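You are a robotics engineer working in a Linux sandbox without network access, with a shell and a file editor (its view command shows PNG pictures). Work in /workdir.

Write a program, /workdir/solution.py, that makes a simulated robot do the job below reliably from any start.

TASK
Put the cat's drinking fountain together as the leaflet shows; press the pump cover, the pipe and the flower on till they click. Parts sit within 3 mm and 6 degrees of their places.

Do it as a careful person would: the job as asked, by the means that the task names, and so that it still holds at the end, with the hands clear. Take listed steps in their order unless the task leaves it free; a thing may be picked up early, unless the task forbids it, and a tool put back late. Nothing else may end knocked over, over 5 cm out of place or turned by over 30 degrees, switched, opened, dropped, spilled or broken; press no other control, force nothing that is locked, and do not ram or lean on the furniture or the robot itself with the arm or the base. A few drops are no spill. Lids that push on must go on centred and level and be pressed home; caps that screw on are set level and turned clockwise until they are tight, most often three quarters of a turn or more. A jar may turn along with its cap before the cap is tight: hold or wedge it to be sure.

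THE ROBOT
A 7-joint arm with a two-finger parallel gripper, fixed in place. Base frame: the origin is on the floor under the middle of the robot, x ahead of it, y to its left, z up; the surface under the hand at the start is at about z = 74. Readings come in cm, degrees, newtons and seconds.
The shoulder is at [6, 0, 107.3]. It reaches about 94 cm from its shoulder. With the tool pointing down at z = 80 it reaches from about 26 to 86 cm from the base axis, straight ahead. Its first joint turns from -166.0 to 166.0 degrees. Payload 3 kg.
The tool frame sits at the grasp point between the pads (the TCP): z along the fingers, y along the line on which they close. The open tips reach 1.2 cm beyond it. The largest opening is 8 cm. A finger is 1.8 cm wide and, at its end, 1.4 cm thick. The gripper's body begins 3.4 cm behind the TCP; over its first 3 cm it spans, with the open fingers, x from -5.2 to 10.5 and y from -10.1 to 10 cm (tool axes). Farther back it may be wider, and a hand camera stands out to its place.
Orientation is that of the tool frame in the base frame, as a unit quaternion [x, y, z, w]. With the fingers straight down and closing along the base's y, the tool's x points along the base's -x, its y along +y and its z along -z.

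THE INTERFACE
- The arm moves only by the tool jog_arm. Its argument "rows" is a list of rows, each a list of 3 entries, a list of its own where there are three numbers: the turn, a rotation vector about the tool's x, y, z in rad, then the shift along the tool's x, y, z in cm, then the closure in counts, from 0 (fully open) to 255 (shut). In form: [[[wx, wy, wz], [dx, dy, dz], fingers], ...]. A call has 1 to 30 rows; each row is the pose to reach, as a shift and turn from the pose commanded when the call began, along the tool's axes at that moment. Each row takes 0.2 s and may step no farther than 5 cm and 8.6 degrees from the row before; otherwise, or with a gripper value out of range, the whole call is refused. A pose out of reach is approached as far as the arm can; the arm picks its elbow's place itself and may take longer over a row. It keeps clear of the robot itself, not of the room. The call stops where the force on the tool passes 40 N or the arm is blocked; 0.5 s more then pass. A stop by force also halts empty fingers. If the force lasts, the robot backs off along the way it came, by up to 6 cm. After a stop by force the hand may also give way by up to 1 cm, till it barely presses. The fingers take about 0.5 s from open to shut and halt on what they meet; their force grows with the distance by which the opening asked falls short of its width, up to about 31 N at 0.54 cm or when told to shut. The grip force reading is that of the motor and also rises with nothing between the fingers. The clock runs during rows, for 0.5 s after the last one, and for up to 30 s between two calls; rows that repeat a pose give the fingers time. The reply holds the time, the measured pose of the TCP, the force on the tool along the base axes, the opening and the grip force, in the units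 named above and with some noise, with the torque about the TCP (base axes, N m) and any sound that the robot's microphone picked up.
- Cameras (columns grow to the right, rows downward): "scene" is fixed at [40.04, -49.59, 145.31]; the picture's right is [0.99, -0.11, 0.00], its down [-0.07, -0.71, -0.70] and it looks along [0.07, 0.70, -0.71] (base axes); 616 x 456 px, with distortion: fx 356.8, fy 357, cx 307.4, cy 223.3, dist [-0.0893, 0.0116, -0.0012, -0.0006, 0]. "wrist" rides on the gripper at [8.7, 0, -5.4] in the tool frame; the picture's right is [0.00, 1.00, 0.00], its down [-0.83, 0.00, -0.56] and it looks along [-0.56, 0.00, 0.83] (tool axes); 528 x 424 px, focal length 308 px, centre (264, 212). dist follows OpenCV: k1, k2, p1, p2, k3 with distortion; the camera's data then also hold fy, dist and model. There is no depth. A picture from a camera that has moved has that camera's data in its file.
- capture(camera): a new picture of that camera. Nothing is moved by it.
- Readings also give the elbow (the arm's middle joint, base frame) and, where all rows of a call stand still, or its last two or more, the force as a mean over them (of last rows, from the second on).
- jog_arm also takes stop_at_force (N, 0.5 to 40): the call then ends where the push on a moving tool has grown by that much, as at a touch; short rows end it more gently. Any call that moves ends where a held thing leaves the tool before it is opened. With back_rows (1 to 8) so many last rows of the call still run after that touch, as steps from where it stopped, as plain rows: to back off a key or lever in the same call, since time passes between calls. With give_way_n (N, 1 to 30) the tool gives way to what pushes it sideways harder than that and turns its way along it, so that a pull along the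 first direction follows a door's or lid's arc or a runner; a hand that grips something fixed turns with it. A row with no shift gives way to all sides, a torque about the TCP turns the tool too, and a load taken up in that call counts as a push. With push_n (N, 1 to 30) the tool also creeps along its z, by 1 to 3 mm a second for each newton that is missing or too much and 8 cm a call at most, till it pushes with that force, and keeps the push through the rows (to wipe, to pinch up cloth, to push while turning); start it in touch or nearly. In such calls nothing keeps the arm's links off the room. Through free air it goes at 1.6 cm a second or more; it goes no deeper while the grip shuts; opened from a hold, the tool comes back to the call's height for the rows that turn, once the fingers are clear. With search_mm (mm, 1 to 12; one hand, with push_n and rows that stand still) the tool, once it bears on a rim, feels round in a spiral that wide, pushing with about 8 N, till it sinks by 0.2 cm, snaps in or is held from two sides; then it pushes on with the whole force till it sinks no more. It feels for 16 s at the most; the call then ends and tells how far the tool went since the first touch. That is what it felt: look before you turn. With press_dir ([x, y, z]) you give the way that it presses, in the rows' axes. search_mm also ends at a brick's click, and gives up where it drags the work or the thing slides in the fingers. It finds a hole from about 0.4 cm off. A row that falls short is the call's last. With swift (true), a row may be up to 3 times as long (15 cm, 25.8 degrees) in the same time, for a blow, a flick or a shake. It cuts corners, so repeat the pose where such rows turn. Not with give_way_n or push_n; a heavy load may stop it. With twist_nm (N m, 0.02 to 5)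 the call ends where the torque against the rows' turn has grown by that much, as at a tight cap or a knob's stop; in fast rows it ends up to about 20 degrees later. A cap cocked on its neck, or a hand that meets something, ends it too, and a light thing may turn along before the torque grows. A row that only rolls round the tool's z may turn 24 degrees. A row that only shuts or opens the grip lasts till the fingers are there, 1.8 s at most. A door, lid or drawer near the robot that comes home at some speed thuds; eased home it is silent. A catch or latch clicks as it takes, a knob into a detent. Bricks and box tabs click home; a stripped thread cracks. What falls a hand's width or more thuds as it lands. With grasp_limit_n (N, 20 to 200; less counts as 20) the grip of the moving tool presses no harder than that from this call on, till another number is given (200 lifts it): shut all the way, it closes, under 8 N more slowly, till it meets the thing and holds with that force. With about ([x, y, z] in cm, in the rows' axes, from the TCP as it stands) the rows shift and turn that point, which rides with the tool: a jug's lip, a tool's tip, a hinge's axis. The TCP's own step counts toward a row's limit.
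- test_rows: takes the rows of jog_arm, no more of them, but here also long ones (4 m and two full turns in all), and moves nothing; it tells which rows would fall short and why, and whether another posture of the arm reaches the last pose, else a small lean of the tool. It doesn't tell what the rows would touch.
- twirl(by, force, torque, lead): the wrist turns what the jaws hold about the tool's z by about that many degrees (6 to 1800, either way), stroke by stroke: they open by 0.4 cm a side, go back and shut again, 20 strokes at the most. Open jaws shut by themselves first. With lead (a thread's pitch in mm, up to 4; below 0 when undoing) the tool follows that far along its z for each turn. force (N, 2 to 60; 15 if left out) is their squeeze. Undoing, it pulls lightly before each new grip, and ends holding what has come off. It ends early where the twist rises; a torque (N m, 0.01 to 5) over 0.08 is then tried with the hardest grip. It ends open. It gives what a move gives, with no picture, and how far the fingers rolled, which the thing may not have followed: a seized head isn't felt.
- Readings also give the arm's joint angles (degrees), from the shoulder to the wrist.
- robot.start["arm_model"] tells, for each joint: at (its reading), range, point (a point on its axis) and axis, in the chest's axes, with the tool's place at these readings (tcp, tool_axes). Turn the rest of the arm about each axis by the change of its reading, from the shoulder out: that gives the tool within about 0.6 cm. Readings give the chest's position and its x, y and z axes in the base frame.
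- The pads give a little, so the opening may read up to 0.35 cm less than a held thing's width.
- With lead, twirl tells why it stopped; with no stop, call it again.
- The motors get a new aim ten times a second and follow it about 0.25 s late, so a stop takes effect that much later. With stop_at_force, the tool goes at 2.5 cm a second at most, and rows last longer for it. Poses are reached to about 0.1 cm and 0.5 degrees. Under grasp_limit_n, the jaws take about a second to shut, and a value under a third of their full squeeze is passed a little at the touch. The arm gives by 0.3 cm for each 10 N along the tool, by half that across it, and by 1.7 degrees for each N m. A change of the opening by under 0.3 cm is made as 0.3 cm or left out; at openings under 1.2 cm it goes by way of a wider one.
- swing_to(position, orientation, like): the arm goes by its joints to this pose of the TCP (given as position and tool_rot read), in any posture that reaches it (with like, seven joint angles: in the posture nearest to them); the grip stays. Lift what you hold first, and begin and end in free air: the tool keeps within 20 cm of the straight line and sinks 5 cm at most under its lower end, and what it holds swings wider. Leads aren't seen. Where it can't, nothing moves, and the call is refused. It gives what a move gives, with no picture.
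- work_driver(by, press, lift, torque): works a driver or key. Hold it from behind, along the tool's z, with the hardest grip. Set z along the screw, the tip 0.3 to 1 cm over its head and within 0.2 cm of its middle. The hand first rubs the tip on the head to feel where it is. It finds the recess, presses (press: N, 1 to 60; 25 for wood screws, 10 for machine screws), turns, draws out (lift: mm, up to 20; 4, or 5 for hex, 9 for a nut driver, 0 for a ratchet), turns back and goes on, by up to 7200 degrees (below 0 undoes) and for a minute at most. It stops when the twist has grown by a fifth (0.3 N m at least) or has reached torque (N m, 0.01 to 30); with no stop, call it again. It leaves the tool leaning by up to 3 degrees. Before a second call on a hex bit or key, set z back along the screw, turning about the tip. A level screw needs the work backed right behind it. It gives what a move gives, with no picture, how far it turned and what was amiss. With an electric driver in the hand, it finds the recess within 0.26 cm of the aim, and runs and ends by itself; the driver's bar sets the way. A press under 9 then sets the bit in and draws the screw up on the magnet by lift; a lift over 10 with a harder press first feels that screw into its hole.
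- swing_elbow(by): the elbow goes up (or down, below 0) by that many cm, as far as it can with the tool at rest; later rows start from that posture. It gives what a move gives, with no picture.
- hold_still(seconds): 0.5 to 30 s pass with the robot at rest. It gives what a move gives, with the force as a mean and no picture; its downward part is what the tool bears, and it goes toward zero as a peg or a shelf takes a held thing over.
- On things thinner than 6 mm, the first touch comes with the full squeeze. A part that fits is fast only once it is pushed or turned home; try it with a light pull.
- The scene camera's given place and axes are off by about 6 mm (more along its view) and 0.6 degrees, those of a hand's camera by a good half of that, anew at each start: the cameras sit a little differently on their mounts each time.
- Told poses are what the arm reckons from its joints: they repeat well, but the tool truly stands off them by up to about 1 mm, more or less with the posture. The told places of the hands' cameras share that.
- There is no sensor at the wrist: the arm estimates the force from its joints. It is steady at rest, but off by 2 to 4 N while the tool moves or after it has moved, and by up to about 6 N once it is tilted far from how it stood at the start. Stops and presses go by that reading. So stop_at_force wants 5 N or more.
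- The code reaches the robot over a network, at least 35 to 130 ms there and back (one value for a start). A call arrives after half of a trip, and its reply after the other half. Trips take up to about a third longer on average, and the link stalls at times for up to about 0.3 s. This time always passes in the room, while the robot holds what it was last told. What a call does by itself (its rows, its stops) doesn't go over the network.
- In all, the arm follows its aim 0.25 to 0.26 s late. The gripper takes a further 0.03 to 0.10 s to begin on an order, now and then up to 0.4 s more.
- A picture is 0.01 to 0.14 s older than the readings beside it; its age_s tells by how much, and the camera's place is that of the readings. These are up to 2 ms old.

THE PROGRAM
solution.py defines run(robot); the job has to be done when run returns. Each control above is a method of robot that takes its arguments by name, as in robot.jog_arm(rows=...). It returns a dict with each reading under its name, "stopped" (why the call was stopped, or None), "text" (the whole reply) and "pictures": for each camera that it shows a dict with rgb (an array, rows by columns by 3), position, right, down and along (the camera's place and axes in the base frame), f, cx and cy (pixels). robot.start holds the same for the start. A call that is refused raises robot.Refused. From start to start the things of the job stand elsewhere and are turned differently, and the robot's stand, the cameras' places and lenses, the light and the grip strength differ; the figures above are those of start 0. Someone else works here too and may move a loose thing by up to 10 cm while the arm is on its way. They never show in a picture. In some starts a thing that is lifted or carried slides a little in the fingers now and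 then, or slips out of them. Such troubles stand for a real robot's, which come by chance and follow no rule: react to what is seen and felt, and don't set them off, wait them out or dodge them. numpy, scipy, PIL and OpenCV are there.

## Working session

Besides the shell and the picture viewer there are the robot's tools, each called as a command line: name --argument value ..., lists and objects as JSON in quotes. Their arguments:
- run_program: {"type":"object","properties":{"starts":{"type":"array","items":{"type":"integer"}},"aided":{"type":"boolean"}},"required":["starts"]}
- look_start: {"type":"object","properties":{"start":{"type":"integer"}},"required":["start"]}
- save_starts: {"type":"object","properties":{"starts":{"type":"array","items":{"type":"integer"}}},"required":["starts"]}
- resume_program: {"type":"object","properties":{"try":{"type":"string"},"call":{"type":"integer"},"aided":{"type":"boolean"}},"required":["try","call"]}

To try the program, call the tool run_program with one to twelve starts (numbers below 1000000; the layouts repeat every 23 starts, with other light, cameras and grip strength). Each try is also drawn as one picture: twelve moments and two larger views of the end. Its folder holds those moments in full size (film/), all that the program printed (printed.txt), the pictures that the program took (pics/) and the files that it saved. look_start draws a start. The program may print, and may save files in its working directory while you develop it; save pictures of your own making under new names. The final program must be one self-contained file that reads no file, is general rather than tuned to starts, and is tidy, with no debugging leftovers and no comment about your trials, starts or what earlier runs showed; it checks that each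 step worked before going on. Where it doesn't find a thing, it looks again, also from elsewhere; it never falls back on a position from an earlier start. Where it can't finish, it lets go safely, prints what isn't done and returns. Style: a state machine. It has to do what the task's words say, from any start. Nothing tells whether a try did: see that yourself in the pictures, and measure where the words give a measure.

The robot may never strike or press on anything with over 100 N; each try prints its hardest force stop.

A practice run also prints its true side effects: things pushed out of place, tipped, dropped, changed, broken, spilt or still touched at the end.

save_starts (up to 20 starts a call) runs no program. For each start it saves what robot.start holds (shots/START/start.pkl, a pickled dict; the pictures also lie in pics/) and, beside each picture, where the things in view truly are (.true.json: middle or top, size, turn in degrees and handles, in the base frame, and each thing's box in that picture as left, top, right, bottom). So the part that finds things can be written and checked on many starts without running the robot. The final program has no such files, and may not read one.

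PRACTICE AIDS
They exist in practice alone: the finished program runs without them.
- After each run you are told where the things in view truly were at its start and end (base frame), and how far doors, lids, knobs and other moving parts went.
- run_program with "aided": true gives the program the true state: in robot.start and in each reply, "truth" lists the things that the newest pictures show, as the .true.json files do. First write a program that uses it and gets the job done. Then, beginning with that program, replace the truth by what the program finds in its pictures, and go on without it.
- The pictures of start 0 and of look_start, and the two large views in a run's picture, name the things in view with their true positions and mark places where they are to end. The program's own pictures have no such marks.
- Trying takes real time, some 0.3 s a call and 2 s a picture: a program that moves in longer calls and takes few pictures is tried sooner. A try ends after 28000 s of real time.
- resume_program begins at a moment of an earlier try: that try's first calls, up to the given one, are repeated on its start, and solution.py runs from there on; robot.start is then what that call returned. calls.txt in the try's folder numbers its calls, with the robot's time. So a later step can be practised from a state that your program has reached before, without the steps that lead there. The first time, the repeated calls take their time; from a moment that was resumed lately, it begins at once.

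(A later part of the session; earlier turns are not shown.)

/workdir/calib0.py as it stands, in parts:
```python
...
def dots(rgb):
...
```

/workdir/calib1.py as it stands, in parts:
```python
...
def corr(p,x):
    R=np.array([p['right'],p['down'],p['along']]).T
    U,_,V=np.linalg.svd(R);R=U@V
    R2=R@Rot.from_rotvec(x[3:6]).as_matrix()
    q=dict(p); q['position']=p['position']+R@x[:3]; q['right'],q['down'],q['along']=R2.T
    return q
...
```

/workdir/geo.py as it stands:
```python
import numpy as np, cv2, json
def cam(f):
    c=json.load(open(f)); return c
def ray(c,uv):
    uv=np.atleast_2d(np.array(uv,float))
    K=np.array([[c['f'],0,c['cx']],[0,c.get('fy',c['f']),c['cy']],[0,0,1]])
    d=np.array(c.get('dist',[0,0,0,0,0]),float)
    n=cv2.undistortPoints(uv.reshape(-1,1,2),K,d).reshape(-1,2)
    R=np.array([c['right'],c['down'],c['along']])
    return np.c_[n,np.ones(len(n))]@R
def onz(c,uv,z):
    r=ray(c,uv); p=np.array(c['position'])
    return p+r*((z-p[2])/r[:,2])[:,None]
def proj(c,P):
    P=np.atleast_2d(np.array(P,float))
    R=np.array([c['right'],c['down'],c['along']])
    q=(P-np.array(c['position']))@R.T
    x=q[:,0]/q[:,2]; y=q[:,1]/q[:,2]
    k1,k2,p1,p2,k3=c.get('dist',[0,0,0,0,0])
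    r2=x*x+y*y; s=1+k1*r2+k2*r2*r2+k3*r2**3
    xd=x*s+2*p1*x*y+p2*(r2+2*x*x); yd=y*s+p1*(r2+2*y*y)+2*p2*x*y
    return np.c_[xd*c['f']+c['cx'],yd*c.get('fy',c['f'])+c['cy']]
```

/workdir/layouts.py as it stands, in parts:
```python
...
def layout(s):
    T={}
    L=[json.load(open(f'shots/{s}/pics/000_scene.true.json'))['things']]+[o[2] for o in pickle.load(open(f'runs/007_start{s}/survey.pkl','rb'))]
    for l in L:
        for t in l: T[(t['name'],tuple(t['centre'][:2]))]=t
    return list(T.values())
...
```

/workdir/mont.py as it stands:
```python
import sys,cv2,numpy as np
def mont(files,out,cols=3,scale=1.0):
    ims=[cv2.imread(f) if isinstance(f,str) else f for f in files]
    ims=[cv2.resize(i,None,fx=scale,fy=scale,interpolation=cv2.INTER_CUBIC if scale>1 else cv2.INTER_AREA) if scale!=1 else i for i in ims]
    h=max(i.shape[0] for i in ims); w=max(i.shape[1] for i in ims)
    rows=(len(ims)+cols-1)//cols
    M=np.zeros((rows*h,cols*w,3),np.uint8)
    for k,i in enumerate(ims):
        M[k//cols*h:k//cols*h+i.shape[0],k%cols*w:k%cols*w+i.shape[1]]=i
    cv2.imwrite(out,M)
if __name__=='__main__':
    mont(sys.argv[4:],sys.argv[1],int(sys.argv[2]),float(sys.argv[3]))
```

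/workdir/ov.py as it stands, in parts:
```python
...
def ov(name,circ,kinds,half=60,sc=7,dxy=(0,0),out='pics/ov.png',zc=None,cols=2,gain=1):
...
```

View /workdir/pics/hand.png

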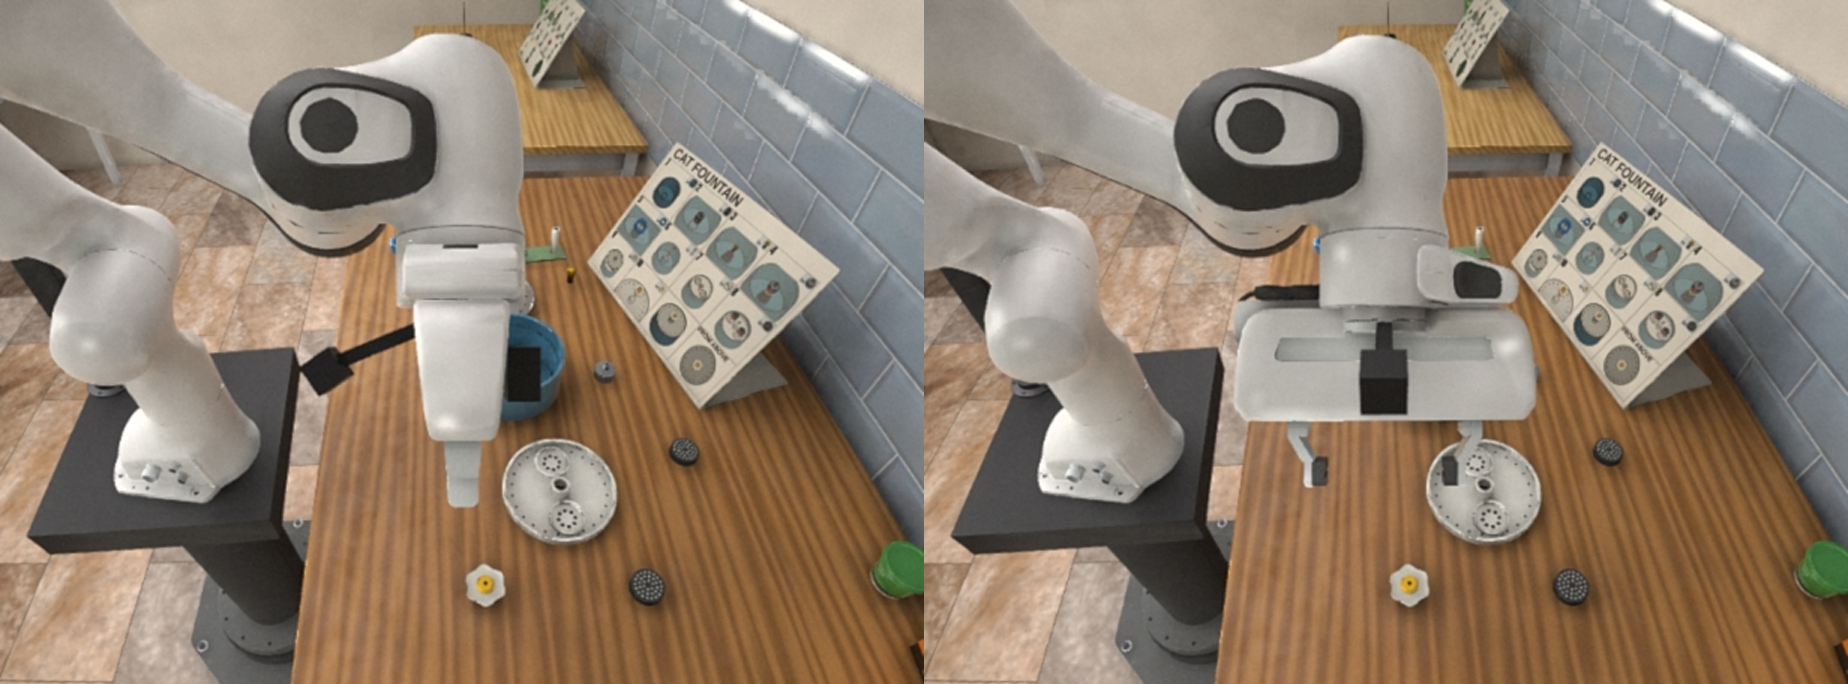

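View /workdir/pics/ov.png

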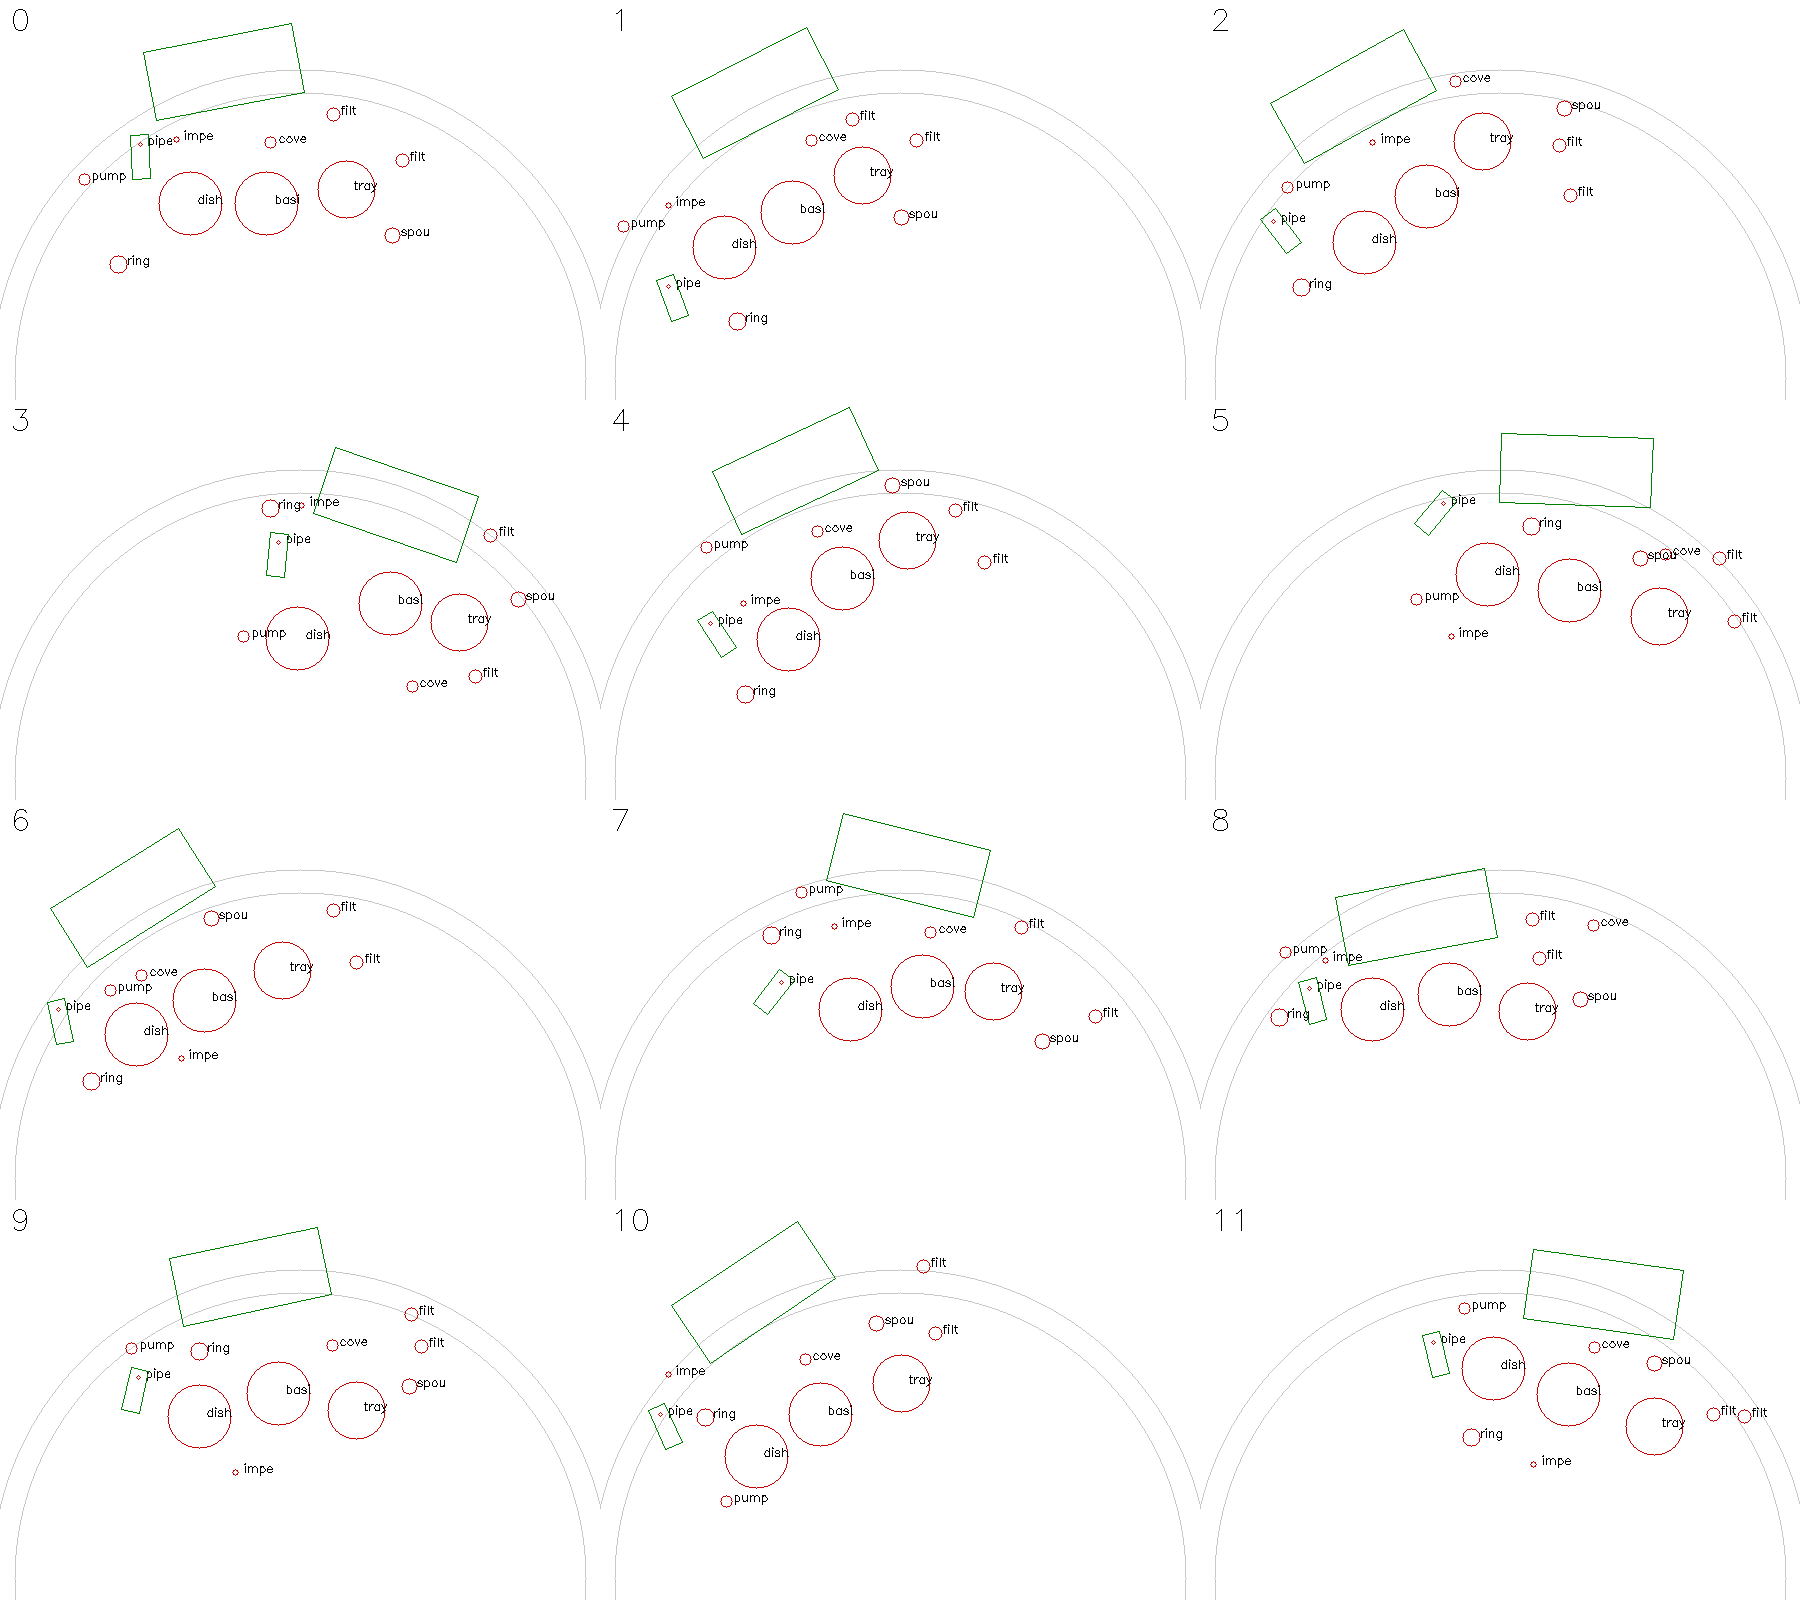

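```bash
cd /workdir; cat ov.py | head -50; python -c "
import pickle
D=pickle.load(open('runs/005_start0/parts.pkl','rb'))
for t,k,p,pos,q in D: print(t['name'],k,[round(x,1) for x in pos],end=' | ')
print(D[0][0]); print({k:v for k,v in D[0][2].items() if k!='rgb'})
"; python -c "
import pickle
s=pickle.load(open('shots/3/start.pkl','rb'))
print(s.keys()); print(s['arm_model']); print(s['text'])
print({k:v for k,v in s['pictures']['scene'].items() if k!='rgb'})
for i in range(12):
    s=pickle.load(open(f'shots/{i}/start.pkl','rb')); print(s['position'],s['chest position'] if 'chest position' in s else '',s['pictures']['scene']['position'],s['pictures']['wrist']['f'])
"
```

```text
import pickle,cv2,numpy as np,sys
from geo import *
from mont import mont
ALL=pickle.load(open('allparts.pkl','rb'))
def ov(name,circ,kinds,half=60,sc=7,dxy=(0,0),out='pics/ov.png',zc=None,cols=2,gain=1):
    ims=[]
    for t,k,p in ALL:
        if t['name']!=name or k not in kinds: continue
        c=np.array(t['centre'],float); c[:2]+=dxy
        if zc: c[2]=zc
        u,v=np.round(proj(p,c)[0])
        M=np.array([[-sc,0,(u+half)*sc],[0,-sc,(v+half)*sc]],float)
        im=cv2.warpAffine(np.ascontiguousarray(p['rgb'][:,:,::-1]),M,(int(2*half*sc),int(2*half*sc)),flags=cv2.INTER_CUBIC)
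        im=(255*(im/255.)**(1/gain)).astype(np.uint8)
        for i,(r,z) in enumerate(circ):
            a=np.linspace(0,2*np.pi,int(24+r*10))
            q=proj(p,np.c_[c[0]+r*np.cos(a),c[1]+r*np.sin(a),a*0+74+z]); q=q@M[:,:2].T+M[:,2]
            for w in q: cv2.circle(im,tuple(np.round(w).astype(int)),1,[(0,0,255),(0,255,0),(255,0,255),(0,255,255),(255,255,0)][i%5],-1)
        ims.append(im)
    return ims
fountain pump down [61.3, 59.9, 79.2] | fountain pump side [60.0, 58.5, 81.0] | foam ring down [37.8, 50.4, 78.2] | foam ring side [36.7, 48.7, 81.0] | riser pipe down [71.0, 44.4, 82.8] | riser pipe side [69.4, 43.3, 83.3] | pump impeller down [72.4, 34.5, 79.2] | drinking dish yaw [54.6, 30.5, 83.8] | drinking dish yaw [54.5, 30.5, 83.8] | drinking dish yaw [54.5, 30.5, 83.8] | drinking dish top [57.0, 32.1, 85.1] | drinking dish near [54.8, 30.6, 83.8] | drinking dish side [51.3, 28.5, 82.5] | fountain basin yaw [54.6, 9.2, 88.8] | fountain basin yaw [54.6, 9.2, 88.8] | fountain basin yaw [54.6, 9.2, 88.8] | fountain basin top [57.5, 9.8, 90.0] | fountain basin near [54.9, 9.3, 88.8] | pump cover down [71.7, 8.2, 79.2] | filter tray yaw [58.4, -12.9, 83.0] | filter tray yaw [58.4, -12.8, 83.0] | filter tray yaw [58.4, -12.9, 83.0] | filter tray top [61.2, -13.6, 84.2] | filter tray near [58.7, -13.0, 83.0] | filter tray side [54.7, -12.0, 82.5] | flower spout down [45.7, -25.8, 78.4] | flower spout side [44.0, -24.8, 81.1] | carbon filter down [66.5, -28.5, 77.5] | carbon filter side [64.7, -27.7, 81.1] | fountain basin low [54.6, 9.2, 78.4] | {'name': 'fountain pump', 'centre': [61.3, 59.9, 75.6], 'size': [3.6, 3.6, 3.2], 'yaw': -137.0, 'tilt': 0, 'foot_top_z': [74.0, 77.2]}
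{'position': array([54.72, 52.74, 82.02]), 'right': array([-0.7349,  0.6782, -0.0043]), 'down': array([0.4398, 0.4814, 0.7581]), 'along': array([ 0.5163,  0.5553, -0.652 ]), 'f': 307.8, 'cx': 264.0, 'cy': 212.0, 'age_s': 0.028}
dict_keys(['stopped', 'text', 'time_s', 'position', 'tool_rot', 'ft_force', 'torque', 'finger_gap', 'finger_force', 'joint angles', 'elbow', 'chest position', 'chest axes', 'pictures', 'arm_model'])
{'at': [13.59, -25.5, -53.74, 144.11, -25.36, 54.41, -21.95], 'range': [[-164.0, 164.0], [-99.0, 99.0], [-164.0, 164.0], [6.0, 174.0], [-164.0, 164.0], [-33.0, 179.0], [-209.0, 119.0]], 'point': [[6.0, 0.0, 0.0], [6.0, 0.0, 0.0], [-7.22, -3.2, 28.52], [-1.38, -8.63, 30.62], [30.29, -25.19, 14.34], [30.29, -25.19, 14.34], [38.46, -28.48, 3.64]], 'axis': [[0.0, 0.0, 1.0], [-0.235, 0.972, 0.0], [-0.4185, -0.1012, 0.9026], [0.5684, 0.7459, 0.3472], [0.7543, -0.3039, -0.582], [0.3729, 0.9279, -0.0012], [-0.0005, -0.0011, -1.0]], 'slides': [False, False, False, False, False, False, False], 'tcp': [38.45, -28.49, -6.36], 'tool_axes': [[-1.0, -0.001, 0.0005], [-0.001, 1.0, -0.0011], [-0.0005, -0.0011, -1.0]]}
time_s: 0.0
position: [38.45, -28.5, 100.93]
tool_rot: [-0.001, 1.0, -0.001, 0.0]
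ft_force: [0.0, 0.0, 0.0]
torque: [0.0, 0.0, 0.0]
finger_gap: 8.0
finger_force: 0.0
joint angles: [13.6, -25.5, -53.7, 144.1, -25.4, 54.4, -22.0]
elbow: [-1.4, -8.59, 137.9]
chest position: [0.0, 0.01, 107.29]
chest axes: [[1.0, -0.0001, 0.0], [0.0001, 1.0, 0.0], [0.0, 0.0, 1.0]]
{'position': array([  5.44,  49.65, 129.54]), 'right': array([-0.6205, -0.7842,  0.    ]), 'down': array([-0.2659,  0.2104, -0.9408]), 'along': array([ 0.7377, -0.5838, -0.339 ]), 'f': 342.9, 'cx': 307.4, 'cy': 223.3, 'fy': 343.0, 'dist': array([-0.0893,  0.0116, -0.0012, -0.0006,  0.    ]), 'model': 'radial', 'age_s': 0.076}
[35.54, 32.99, 106.37] [-0.0, 0.0, 107.31] [ 40.04 -49.59 145.31] 307.8
[38.69, 36.84, 103.18] [-0.01, -0.01, 107.3] [ 40.12 -49.52 145.43] 307.8
[47.44, 10.14, 104.58] [-0.01, -0.01, 107.3] [ 39.94  64.62 129.29] 307.8
[38.45, -28.5, 100.93] [0.0, 0.01, 107.29] [  5.44  49.65 129.54] 307.8
[41.68, -23.11, 100.38] [-0.02, -0.01, 107.31] [ 40.1   49.7  145.23] 307.8
[18.6, -49.56, 108.18] [0.02, -0.01, 107.32] [ 39.94  49.58 145.32] 307.8
[38.07, 13.69, 101.07] [0.01, 0.0, 107.3] [ 40.22  49.94 145.29] 307.8
[36.61, -9.37, 107.31] [-0.01, -0.01, 107.3] [ 22.21 -64.77 145.24] 307.8
[49.85, -0.25, 100.85] [0.01, 0.01, 107.29] [  5.42 -64.85 129.36] 307.8
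[35.17, -33.43, 107.05] [0.0, 0.01, 107.3] [ 22.18  49.6  129.34] 307.8
[45.58, -16.57, 103.29] [-0.01, -0.01, 107.29] [ 22.3   49.79 129.38] 307.8
[31.63, -22.15, 109.53] [0.01, 0.01, 107.31] [  5.48 -64.85 129.44] 307.8
```

```bash
mkdir -p /workdir/src; cd /workdir; cat > geofit.py <<'EOF'
import pickle,cv2,numpy as np,sys
from scipy.optimize import least_squares
from scipy.spatial.transform import Rotation as Rot
from geo import *
from mont import mont
np.set_printoptions(precision=3,suppress=True,linewidth=200)
exec(open('calib0.py').read().split("def dots")[1].split("for t,k")[0].join(["def dots",""]))
exec(open('calib1.py').read().split("def corr")[1].split("obs=")[0].join(["def corr",""]))
D=pickle.load(open('runs/006_start0/parts.pkl','rb'))
obs=[]
for t,k,p,pos,q,cp,cq in D:
    uv=dots(p['rgb']); P=onz(p,uv,74.9)[:,:2]-t['centre'][:2]
    r=np.hypot(*P.T); s=(r>6.5)&(r<8.1)
    ang=np.degrees(np.arctan2(P[s,1],P[s,0])); idx=np.round((ang-t['yaw'])/18)
    obs.append((p,uv[s],idx,k)); c=t['centre']
def res(x):
    out=[]
    for p,uv,idx,k in obs:
        a=np.radians(idx*18+x[9]); P=np.c_[x[6]+7.4*np.cos(a),x[7]+7.4*np.sin(a),np.full(len(a),x[8])]
        q=corr(p,x); q['cx']-=0.5; q['cy']-=0.5
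        out.append((proj(q,P)-uv).ravel())
    return np.concatenate(out)
s=least_squares(res,[0,0,0,0,0,0,c[0],c[1],74.9,t['yaw']],loss='soft_l1',f_scale=0.3,x_scale='jac'); X=s.x; print(X)
ALL=[]
for f in ('004','005'):
    for t,k,p,pos,q in pickle.load(open(f'runs/{f}_start0/parts.pkl','rb')):
        p=corr(p,X); p['cx']-=0.5; p['cy']-=0.5; ALL.append((t,k+f[-1],p))
pickle.dump(ALL,open('allparts.pkl','wb'))
import collections
d=collections.defaultdict(list)
for t,k,p in ALL: d[t['name'],tuple(t['centre'])].append(k)
for k in d: print(k,d[k])
EOF
python geofit.py
```

```text
[-0.114  0.343 -0.642  0.006 -0.001  0.002 54.515 30.491 74.919 83.672]
('fountain pump', (61.3, 59.9, 75.6)) ['down4', 'top4', 'down5', 'side5']
('foam ring', (37.7, 50.3, 75.1)) ['down4', 'top4', 'down5', 'side5']
('riser pipe', (71.0, 44.4, 77.7)) ['down4', 'top4', 'down5', 'side5']
('pump impeller', (72.3, 34.4, 75.6)) ['down4', 'top4', 'down5']
('drinking dish', (54.5, 30.5, 75.4)) ['down4', 'top4', 'yaw5', 'yaw5', 'yaw5', 'top5', 'near5', 'side5']
('fountain basin', (54.6, 9.2, 77.9)) ['down4', 'top4', 'yaw5', 'yaw5', 'yaw5', 'top5', 'near5', 'low5']
('pump cover', (71.6, 8.1, 75.5)) ['down4', 'top4', 'down5']
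('filter tray', (58.4, -12.9, 75.0)) ['down4', 'top4', 'yaw5', 'yaw5', 'yaw5', 'top5', 'near5', 'side5']
('flower spout', (45.6, -25.8, 75.2)) ['down4', 'top4', 'down5', 'side5']
('carbon filter', (66.4, -28.5, 74.7)) ['down4', 'top4', 'down5', 'side5']
```

```bash
cd /workdir; cat > t1.py <<'EOF'
from ov import *
ims=[]
ims+=ov('fountain pump',[(1.8,0),(1.8,2.8),(1.2,3.2),(0.7,3.2)],['down5','side5','top4'],half=70,sc=3.4,gain=2.2)
ims+=ov('pump impeller',[(0.62,0),(0.62,1.8),(1.05,2.2),(1.05,3.2)],['down5','down4','top4'],half=50,sc=4.76,gain=1.5)
ims+=ov('pump cover',[(1.8,0),(1.8,1.9),(0.47,3.1)],['down5','down4','top4'],half=70,sc=3.4,gain=1.3)
ims+=ov('foam ring',[(2.7,0),(2.7,2.2),(1.9,2.2)],['down5','side5','top4'],half=90,sc=2.64,gain=1.3)
mont(ims,'pics/ov.png',3)
EOF
python t1.py
```

```text
(no output)
```

View /workdir/pics/ov.png

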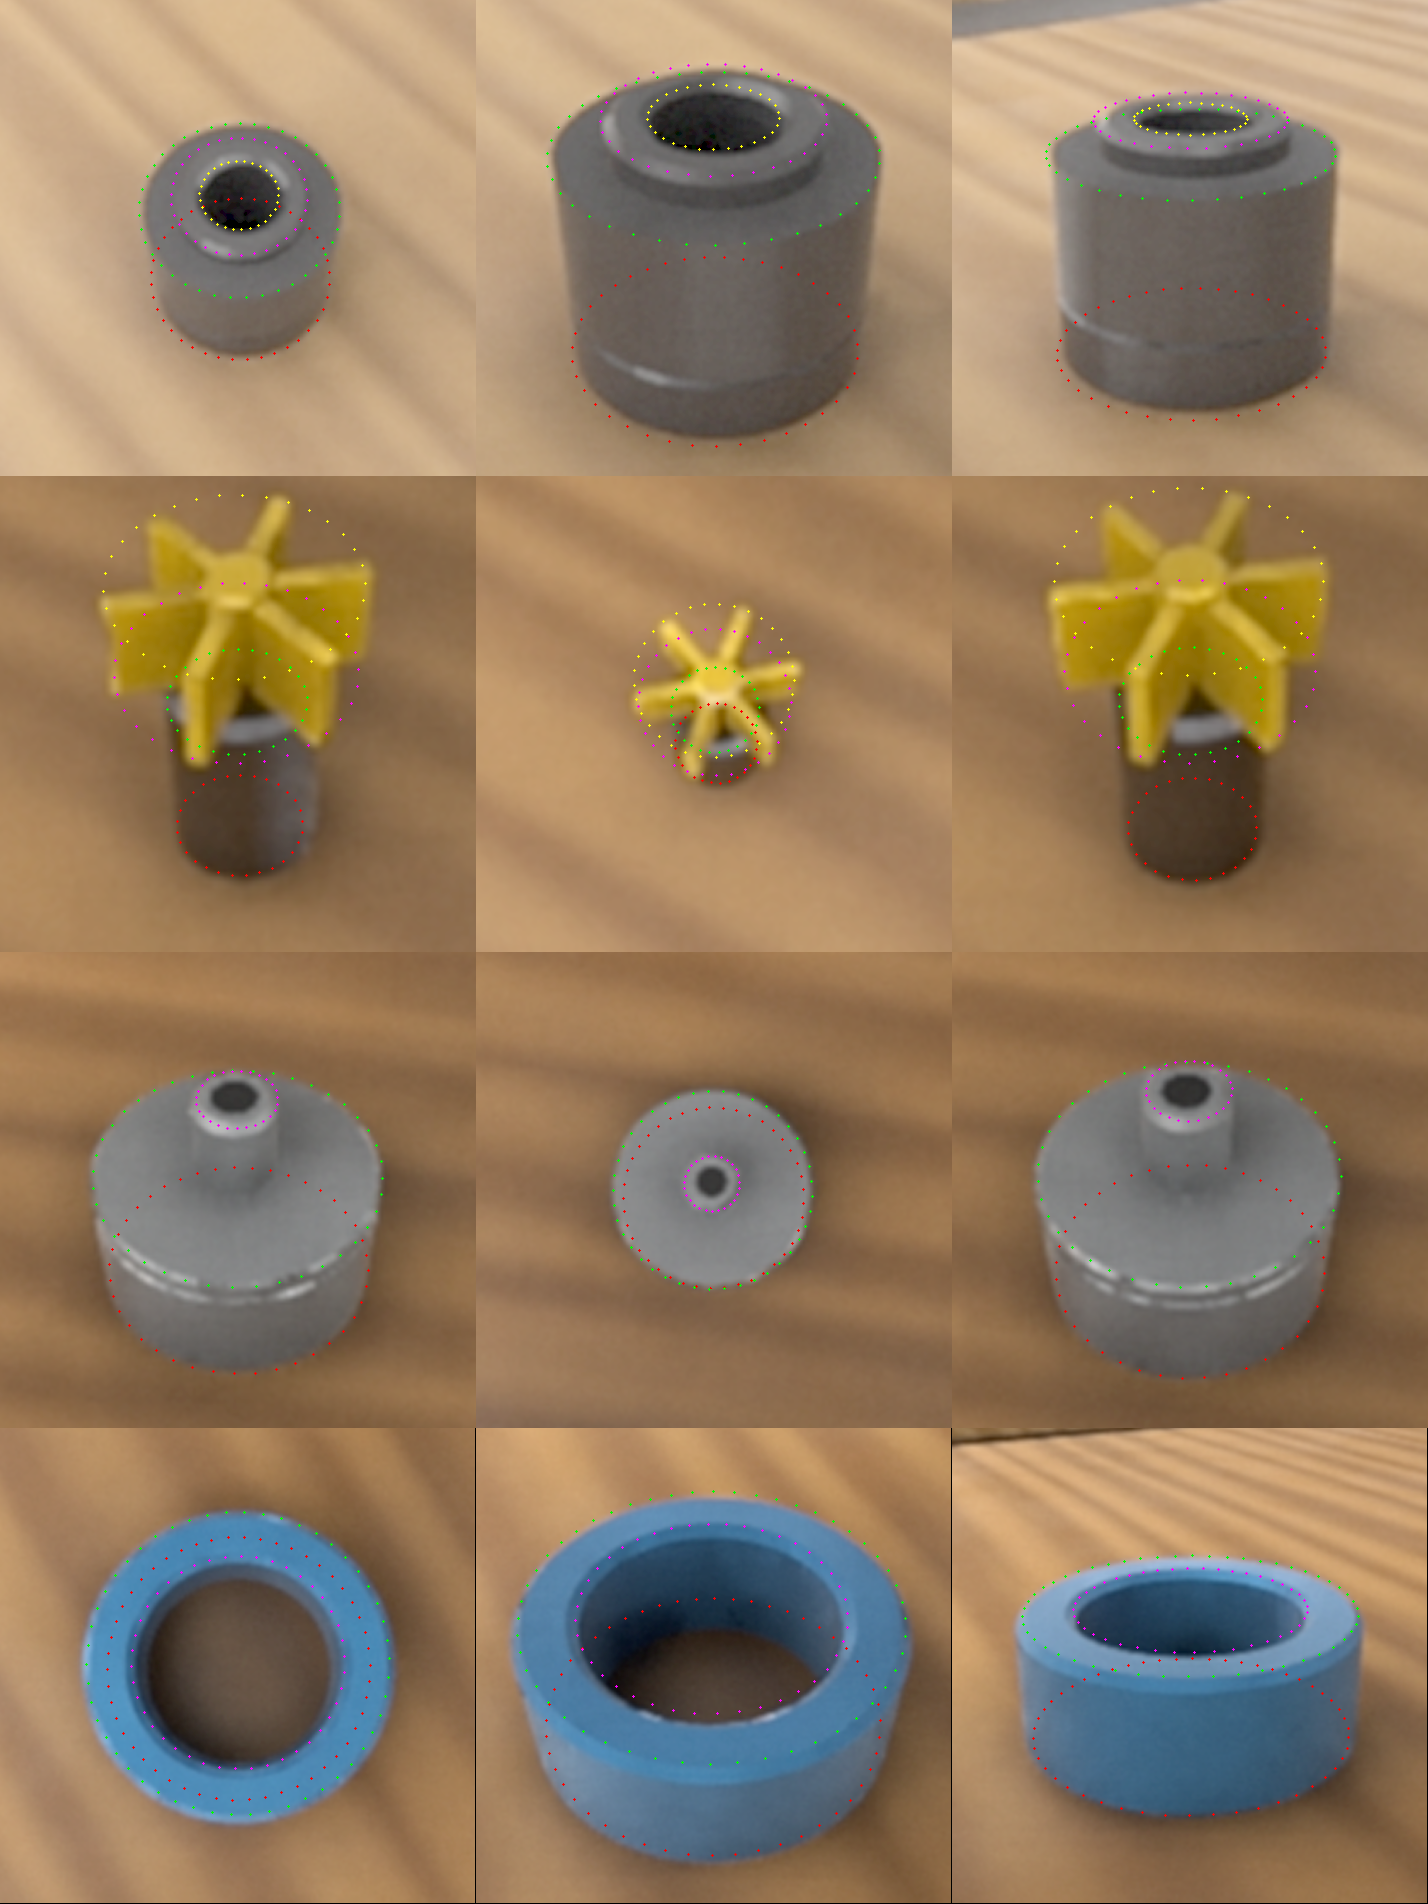

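```bash
cd /workdir; cat > t1.py <<'EOF'
from ov import *
ims=[]
ims+=ov('riser pipe',[(0.77,0.6),(0.77,6.8),(0.55,6.8)],['down5','side5','top4'],half=90,sc=2.64,gain=1.)
ims+=ov('flower spout',[(1.15,0),(2.55,1.7),(1.1,1.7),(1.1,2.4),(0.28,2.4)],['down5','side5','top4'],half=90,sc=2.64,gain=1.)
ims+=ov('carbon filter',[(2.2,0),(2.2,1.5)],['down5','side5','top4'],half=80,sc=2.97,gain=1.8)
mont(ims,'pics/ov.png',3)
ims=ov('filter tray',[(8.25,0),(8.25,1.2),(1.35,2),(0.85,2),(7.9,1.2)],['near5','side5'],half=240,sc=1.6)
ims+=ov('fountain basin',[(8.9,7.8),(8.35,7.8),(2.3,1.4),(1.9,1.4),(7.9,5.6)],['near5','low5'],half=240,sc=1.6,gain=1.4)
mont([i[60:-60] for i in ims],'pics/ov2.png',2)
EOF
python t1.py
```

```text
(no output)
```

View /workdir/pics/ov.png

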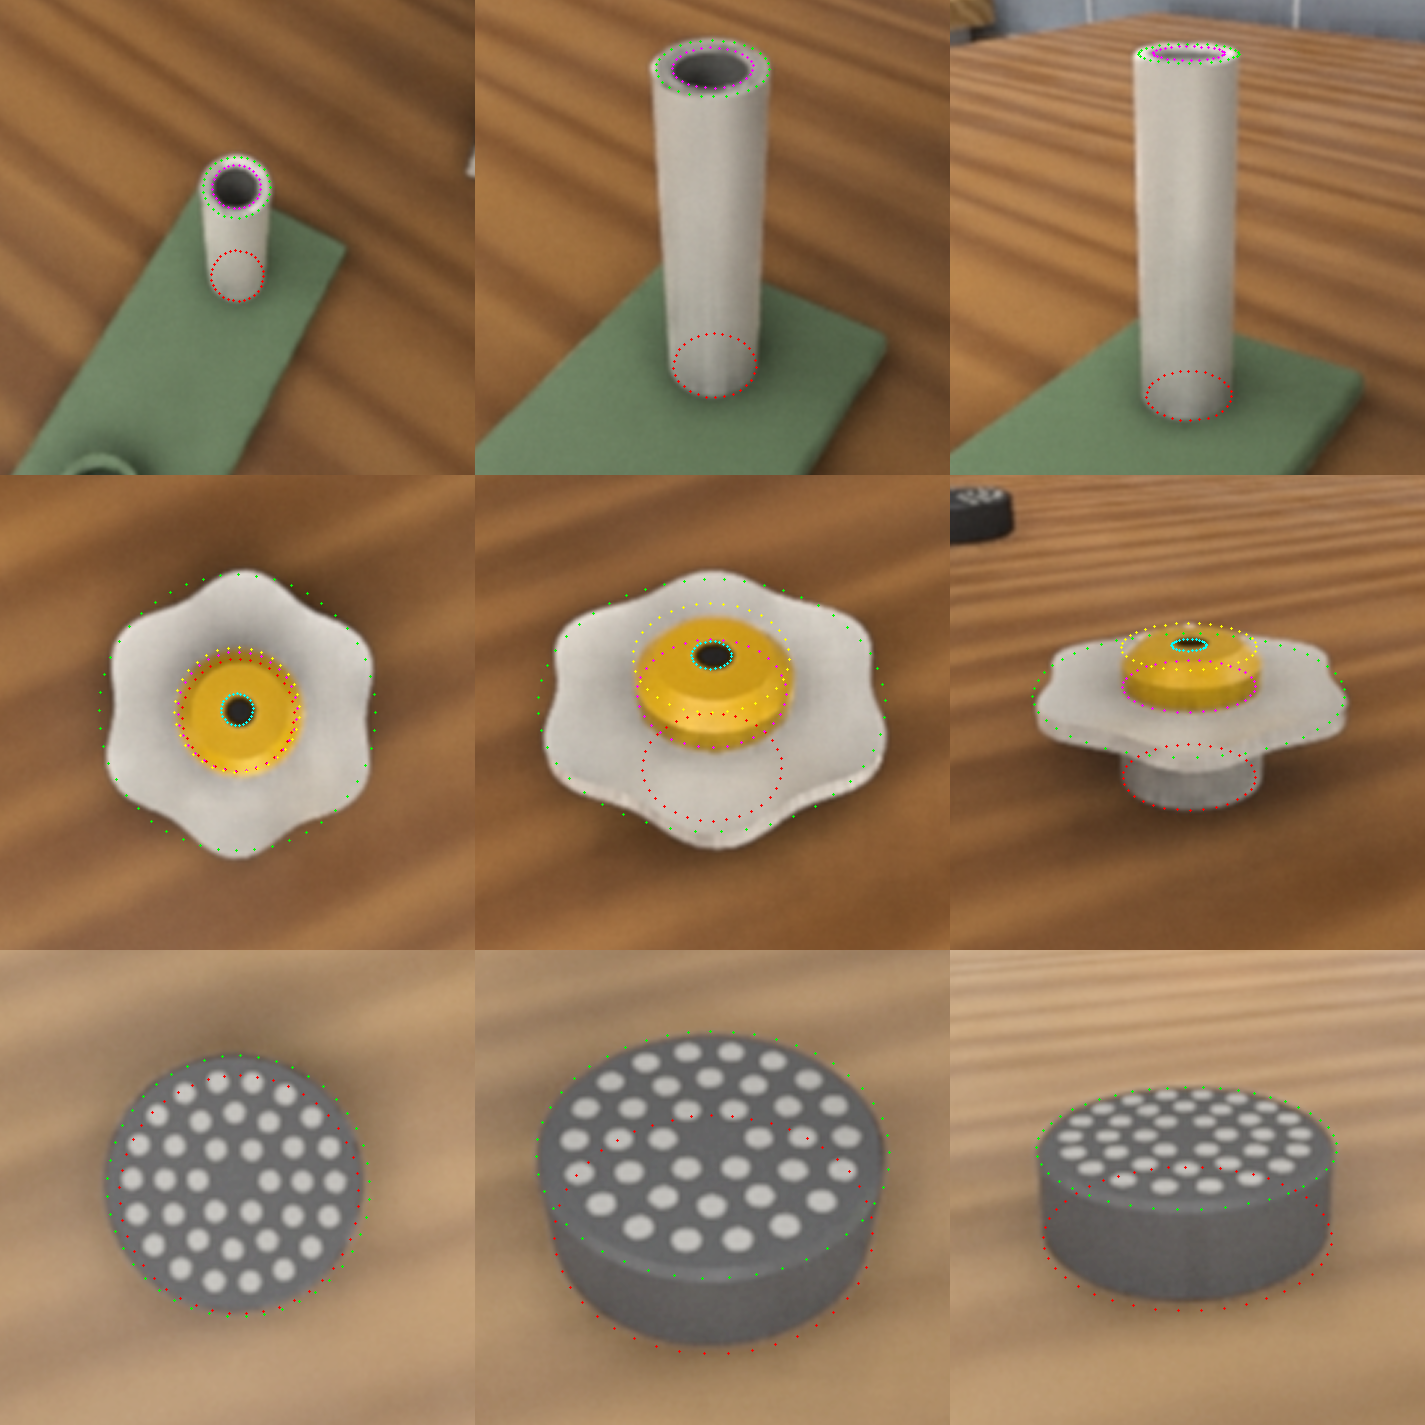

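View /workdir/pics/ov2.png

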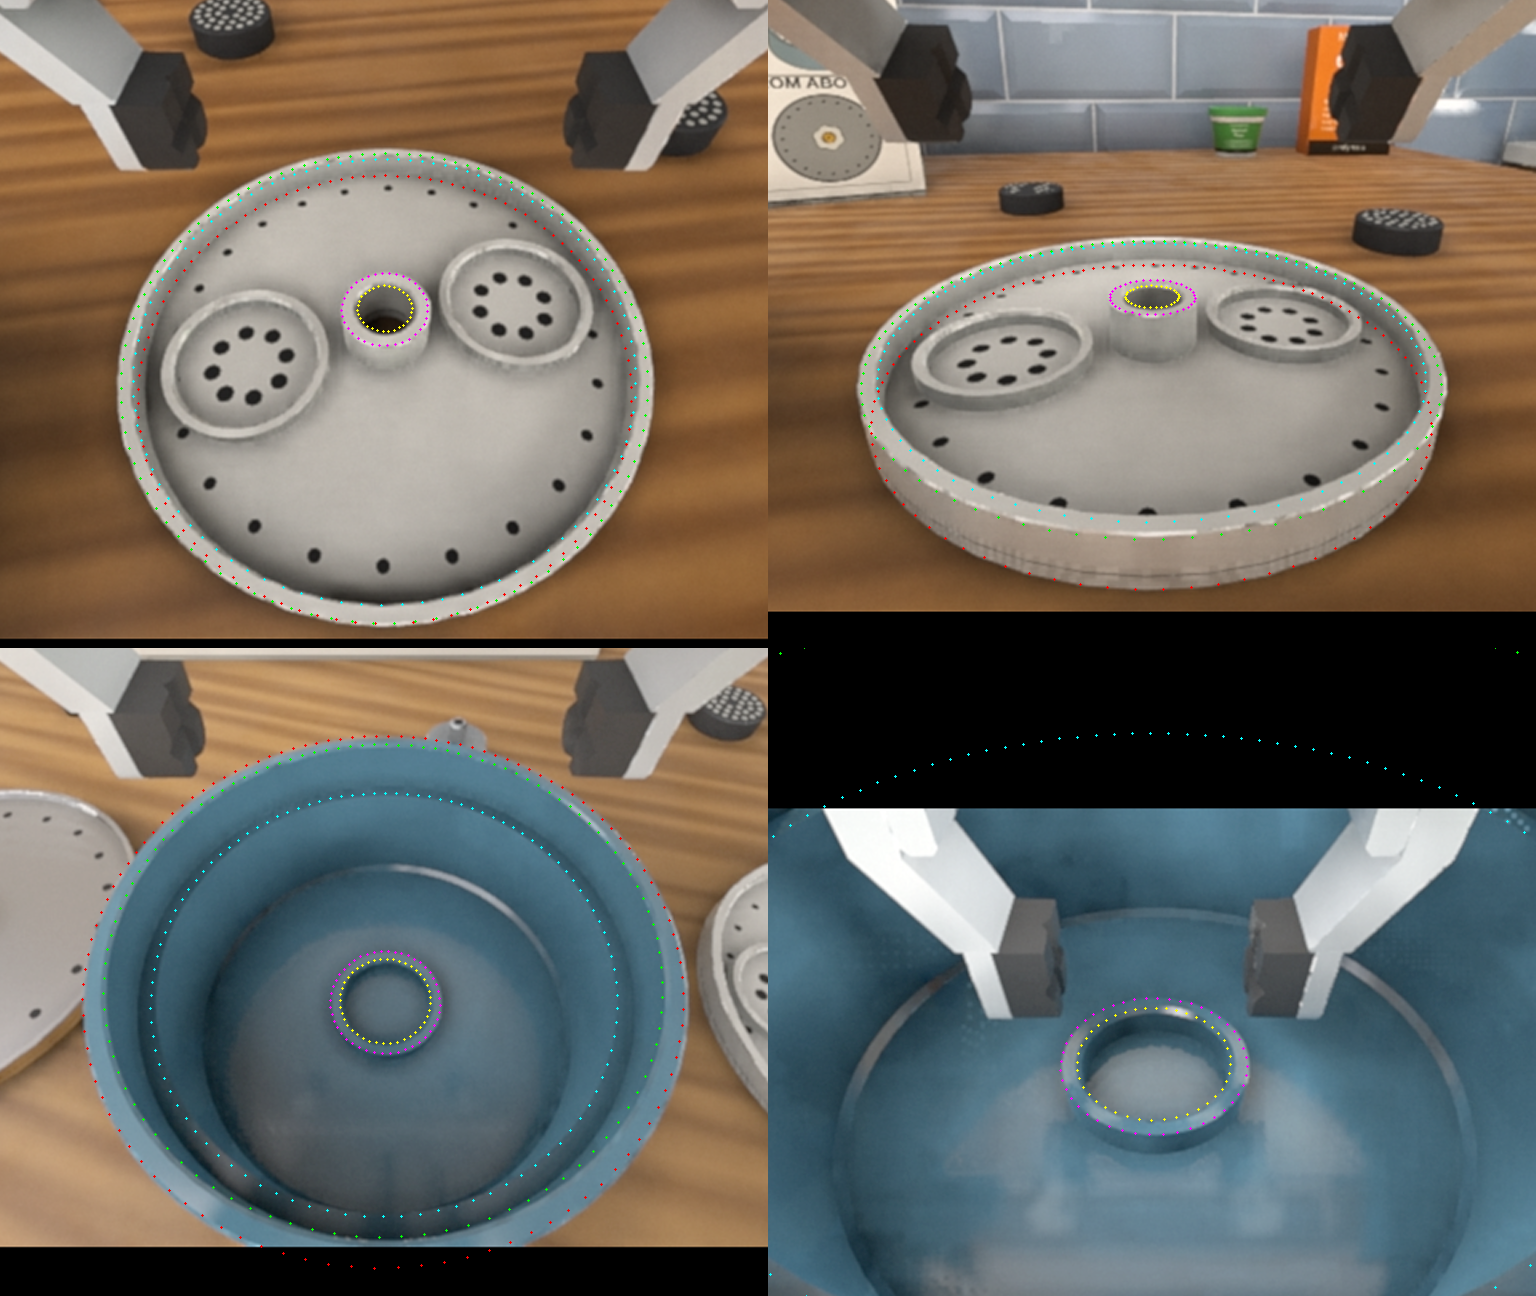

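```bash
cd /workdir; cat > t2.py <<'EOF'
import pickle,cv2,numpy as np,collections
from geo import *
from layouts import layout
np.set_printoptions(precision=2,suppress=True,linewidth=200)
def feats(rgb):
    l=np.log(cv2.GaussianBlur(rgb.astype(np.float32),(0,0),0.8)+8)
    f=np.dstack([l.mean(2),l[...,0]-l[...,1],l[...,2]-l[...,1]])
    s=f[::4,::4].reshape(-1,3); w=s[(s[:,1]-s[:,2])>np.percentile(s[:,1]-s[:,2],50)]
    w=np.median(w,0)
    return f,w
S=collections.defaultdict(list)
for st in range(12):
    T=layout(st); W=[];FN=[]
    for k,p,tr,pos,q,j in pickle.load(open(f'runs/007_start{st}/survey.pkl','rb'))[:6]:
        f,w=feats(p['rgb']); W.append(w); g=f-w
        FN.append(np.median(f[385:400,40:60].reshape(-1,3),0))
        for t in T:
            n=t['name'].split()[-1]
            c=np.array(t['centre'],float); r=t['size'][1]/2*0.6
            if n=='impeller': c[2]+=1.1
            if n=='pipe': r=0.9
            if n=='leaflet': r=5
            d=np.dot(c-p['position'],p['along'])
            if d<5: continue
            u,v=proj(p,c)[0]; R=r*308/d
            if not(R<u<527-R and R<v<300): continue
            x=g[int(v-R):int(v+R)+1,int(u-R):int(u+R)+1].reshape(-1,3)
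            x=x[np.hypot(x[:,1],x[:,2])>0.25]
            if len(x)>5: S[n].append(np.r_[st,np.median(x,0),np.percentile(x[:,0],[10,90])])
    print(st,'wood',np.mean(W,0),np.std(W,0),'finger',np.mean(FN,0),np.mean(FN,0)-np.mean(W,0))
for n,v in S.items():
    v=np.array(v)[:,1:]; print(n,len(v),'min',v.min(0),'med',np.median(v,0),'max',v.max(0))
EOF
python t2.py
```

```text
0 wood [ 4.56  0.34 -0.45] [0.05 0.01 0.01] finger [ 4.94  0.02 -0.02] [ 0.38 -0.32  0.43]
1 wood [ 4.84  0.34 -0.39] [0.11 0.04 0.09] finger [5.08 0.04 0.  ] [ 0.24 -0.3   0.4 ]
2 wood [ 4.82  0.26 -0.39] [0.07 0.01 0.02] finger [ 4.89 -0.04  0.02] [ 0.07 -0.3   0.41]
3 wood [ 4.71  0.28 -0.34] [0.08 0.04 0.09] finger [ 4.95 -0.03  0.05] [ 0.24 -0.31  0.39]
4 wood [ 4.71  0.29 -0.47] [0.04 0.01 0.01] finger [ 4.68 -0.   -0.07] [-0.03 -0.29  0.41]
5 wood [ 4.85  0.3  -0.43] [0.07 0.04 0.09] finger [ 4.97 -0.   -0.04] [ 0.12 -0.3   0.39]
6 wood [ 4.81  0.29 -0.4 ] [0.07 0.04 0.08] finger [ 4.84  0.01 -0.04] [ 0.03 -0.28  0.37]
7 wood [ 4.7   0.29 -0.38] [0.07 0.01 0.01] finger [ 5.3  -0.02  0.04] [ 0.6  -0.31  0.42]
8 wood [ 4.83  0.28 -0.42] [0.16 0.02 0.04] finger [ 5.2  -0.03 -0.  ] [ 0.37 -0.31  0.42]
9 wood [ 4.7   0.33 -0.47] [0.06 0.01 0.01] finger [ 4.74  0.03 -0.06] [ 0.05 -0.3   0.42]
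10 wood [ 4.71  0.32 -0.41] [0.04 0.02 0.02] finger [4.91 0.01 0.  ] [ 0.2  -0.31  0.41]
11 wood [ 4.73  0.2  -0.35] [0.12 0.04 0.09] finger [ 5.14 -0.09  0.04] [ 0.41 -0.3   0.39]
ring 18 min [-0.76 -0.77  0.29 -1.15 -0.22] med [-0.54 -0.6   0.68 -0.77  0.02] max [-0.34 -0.13  0.76 -0.65  0.1 ]
dish 28 min [-0.06 -0.32  0.33 -0.13  0.11] med [ 0.27 -0.28  0.4   0.19  0.4 ] max [ 0.81 -0.24  0.45  0.59  0.95]
basin 25 min [-0.37 -0.7   0.5  -0.72 -0.26] med [-0.29 -0.65  0.58 -0.54 -0.16] max [-0.02 -0.59  0.62 -0.37  0.23]
cover 13 min [ 0.01 -0.35  0.43 -0.27  0.06] med [ 0.07 -0.33  0.44 -0.15  0.15] max [ 0.36 -0.32  0.46  0.05  0.46]
impeller 12 min [-0.63 -0.11 -0.92 -1.13  0.06] med [-0.04 -0.07 -0.53 -0.48  0.18] max [ 0.13 -0.03 -0.29 -0.09  0.35]
tray 28 min [ 0.51 -0.33  0.37  0.14  0.6 ] med [ 0.61 -0.3   0.4   0.36  0.68] max [ 0.77 -0.28  0.45  0.51  0.83]
filter 25 min [-0.32 -0.33  0.36 -0.92  0.12] med [-0.05 -0.31  0.41 -0.32  0.24] max [ 0.11 -0.28  0.45 -0.1   0.4 ]
spout 15 min [ 0.39 -0.28  0.17 -0.05  0.56] med [ 0.53 -0.25  0.26  0.07  0.66] max [ 0.59 -0.21  0.38  0.27  0.74]
stand 15 min [ 0.05 -0.51  0.12 -0.03  0.06] med [ 0.15 -0.49  0.18  0.09  0.17] max [ 0.23 -0.42  0.2   0.19  0.25]
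pipe 9 min [ 0.27 -0.31  0.35  0.02  0.41] med [ 0.47 -0.29  0.37  0.15  0.59] max [ 0.61 -0.25  0.39  0.26  0.68]
pump 9 min [-0.95 -0.32  0.42 -2.28 -0.72] med [-0.74 -0.31  0.44 -1.92 -0.6 ] max [-0.56 -0.3   0.47 -1.64 -0.44]
```

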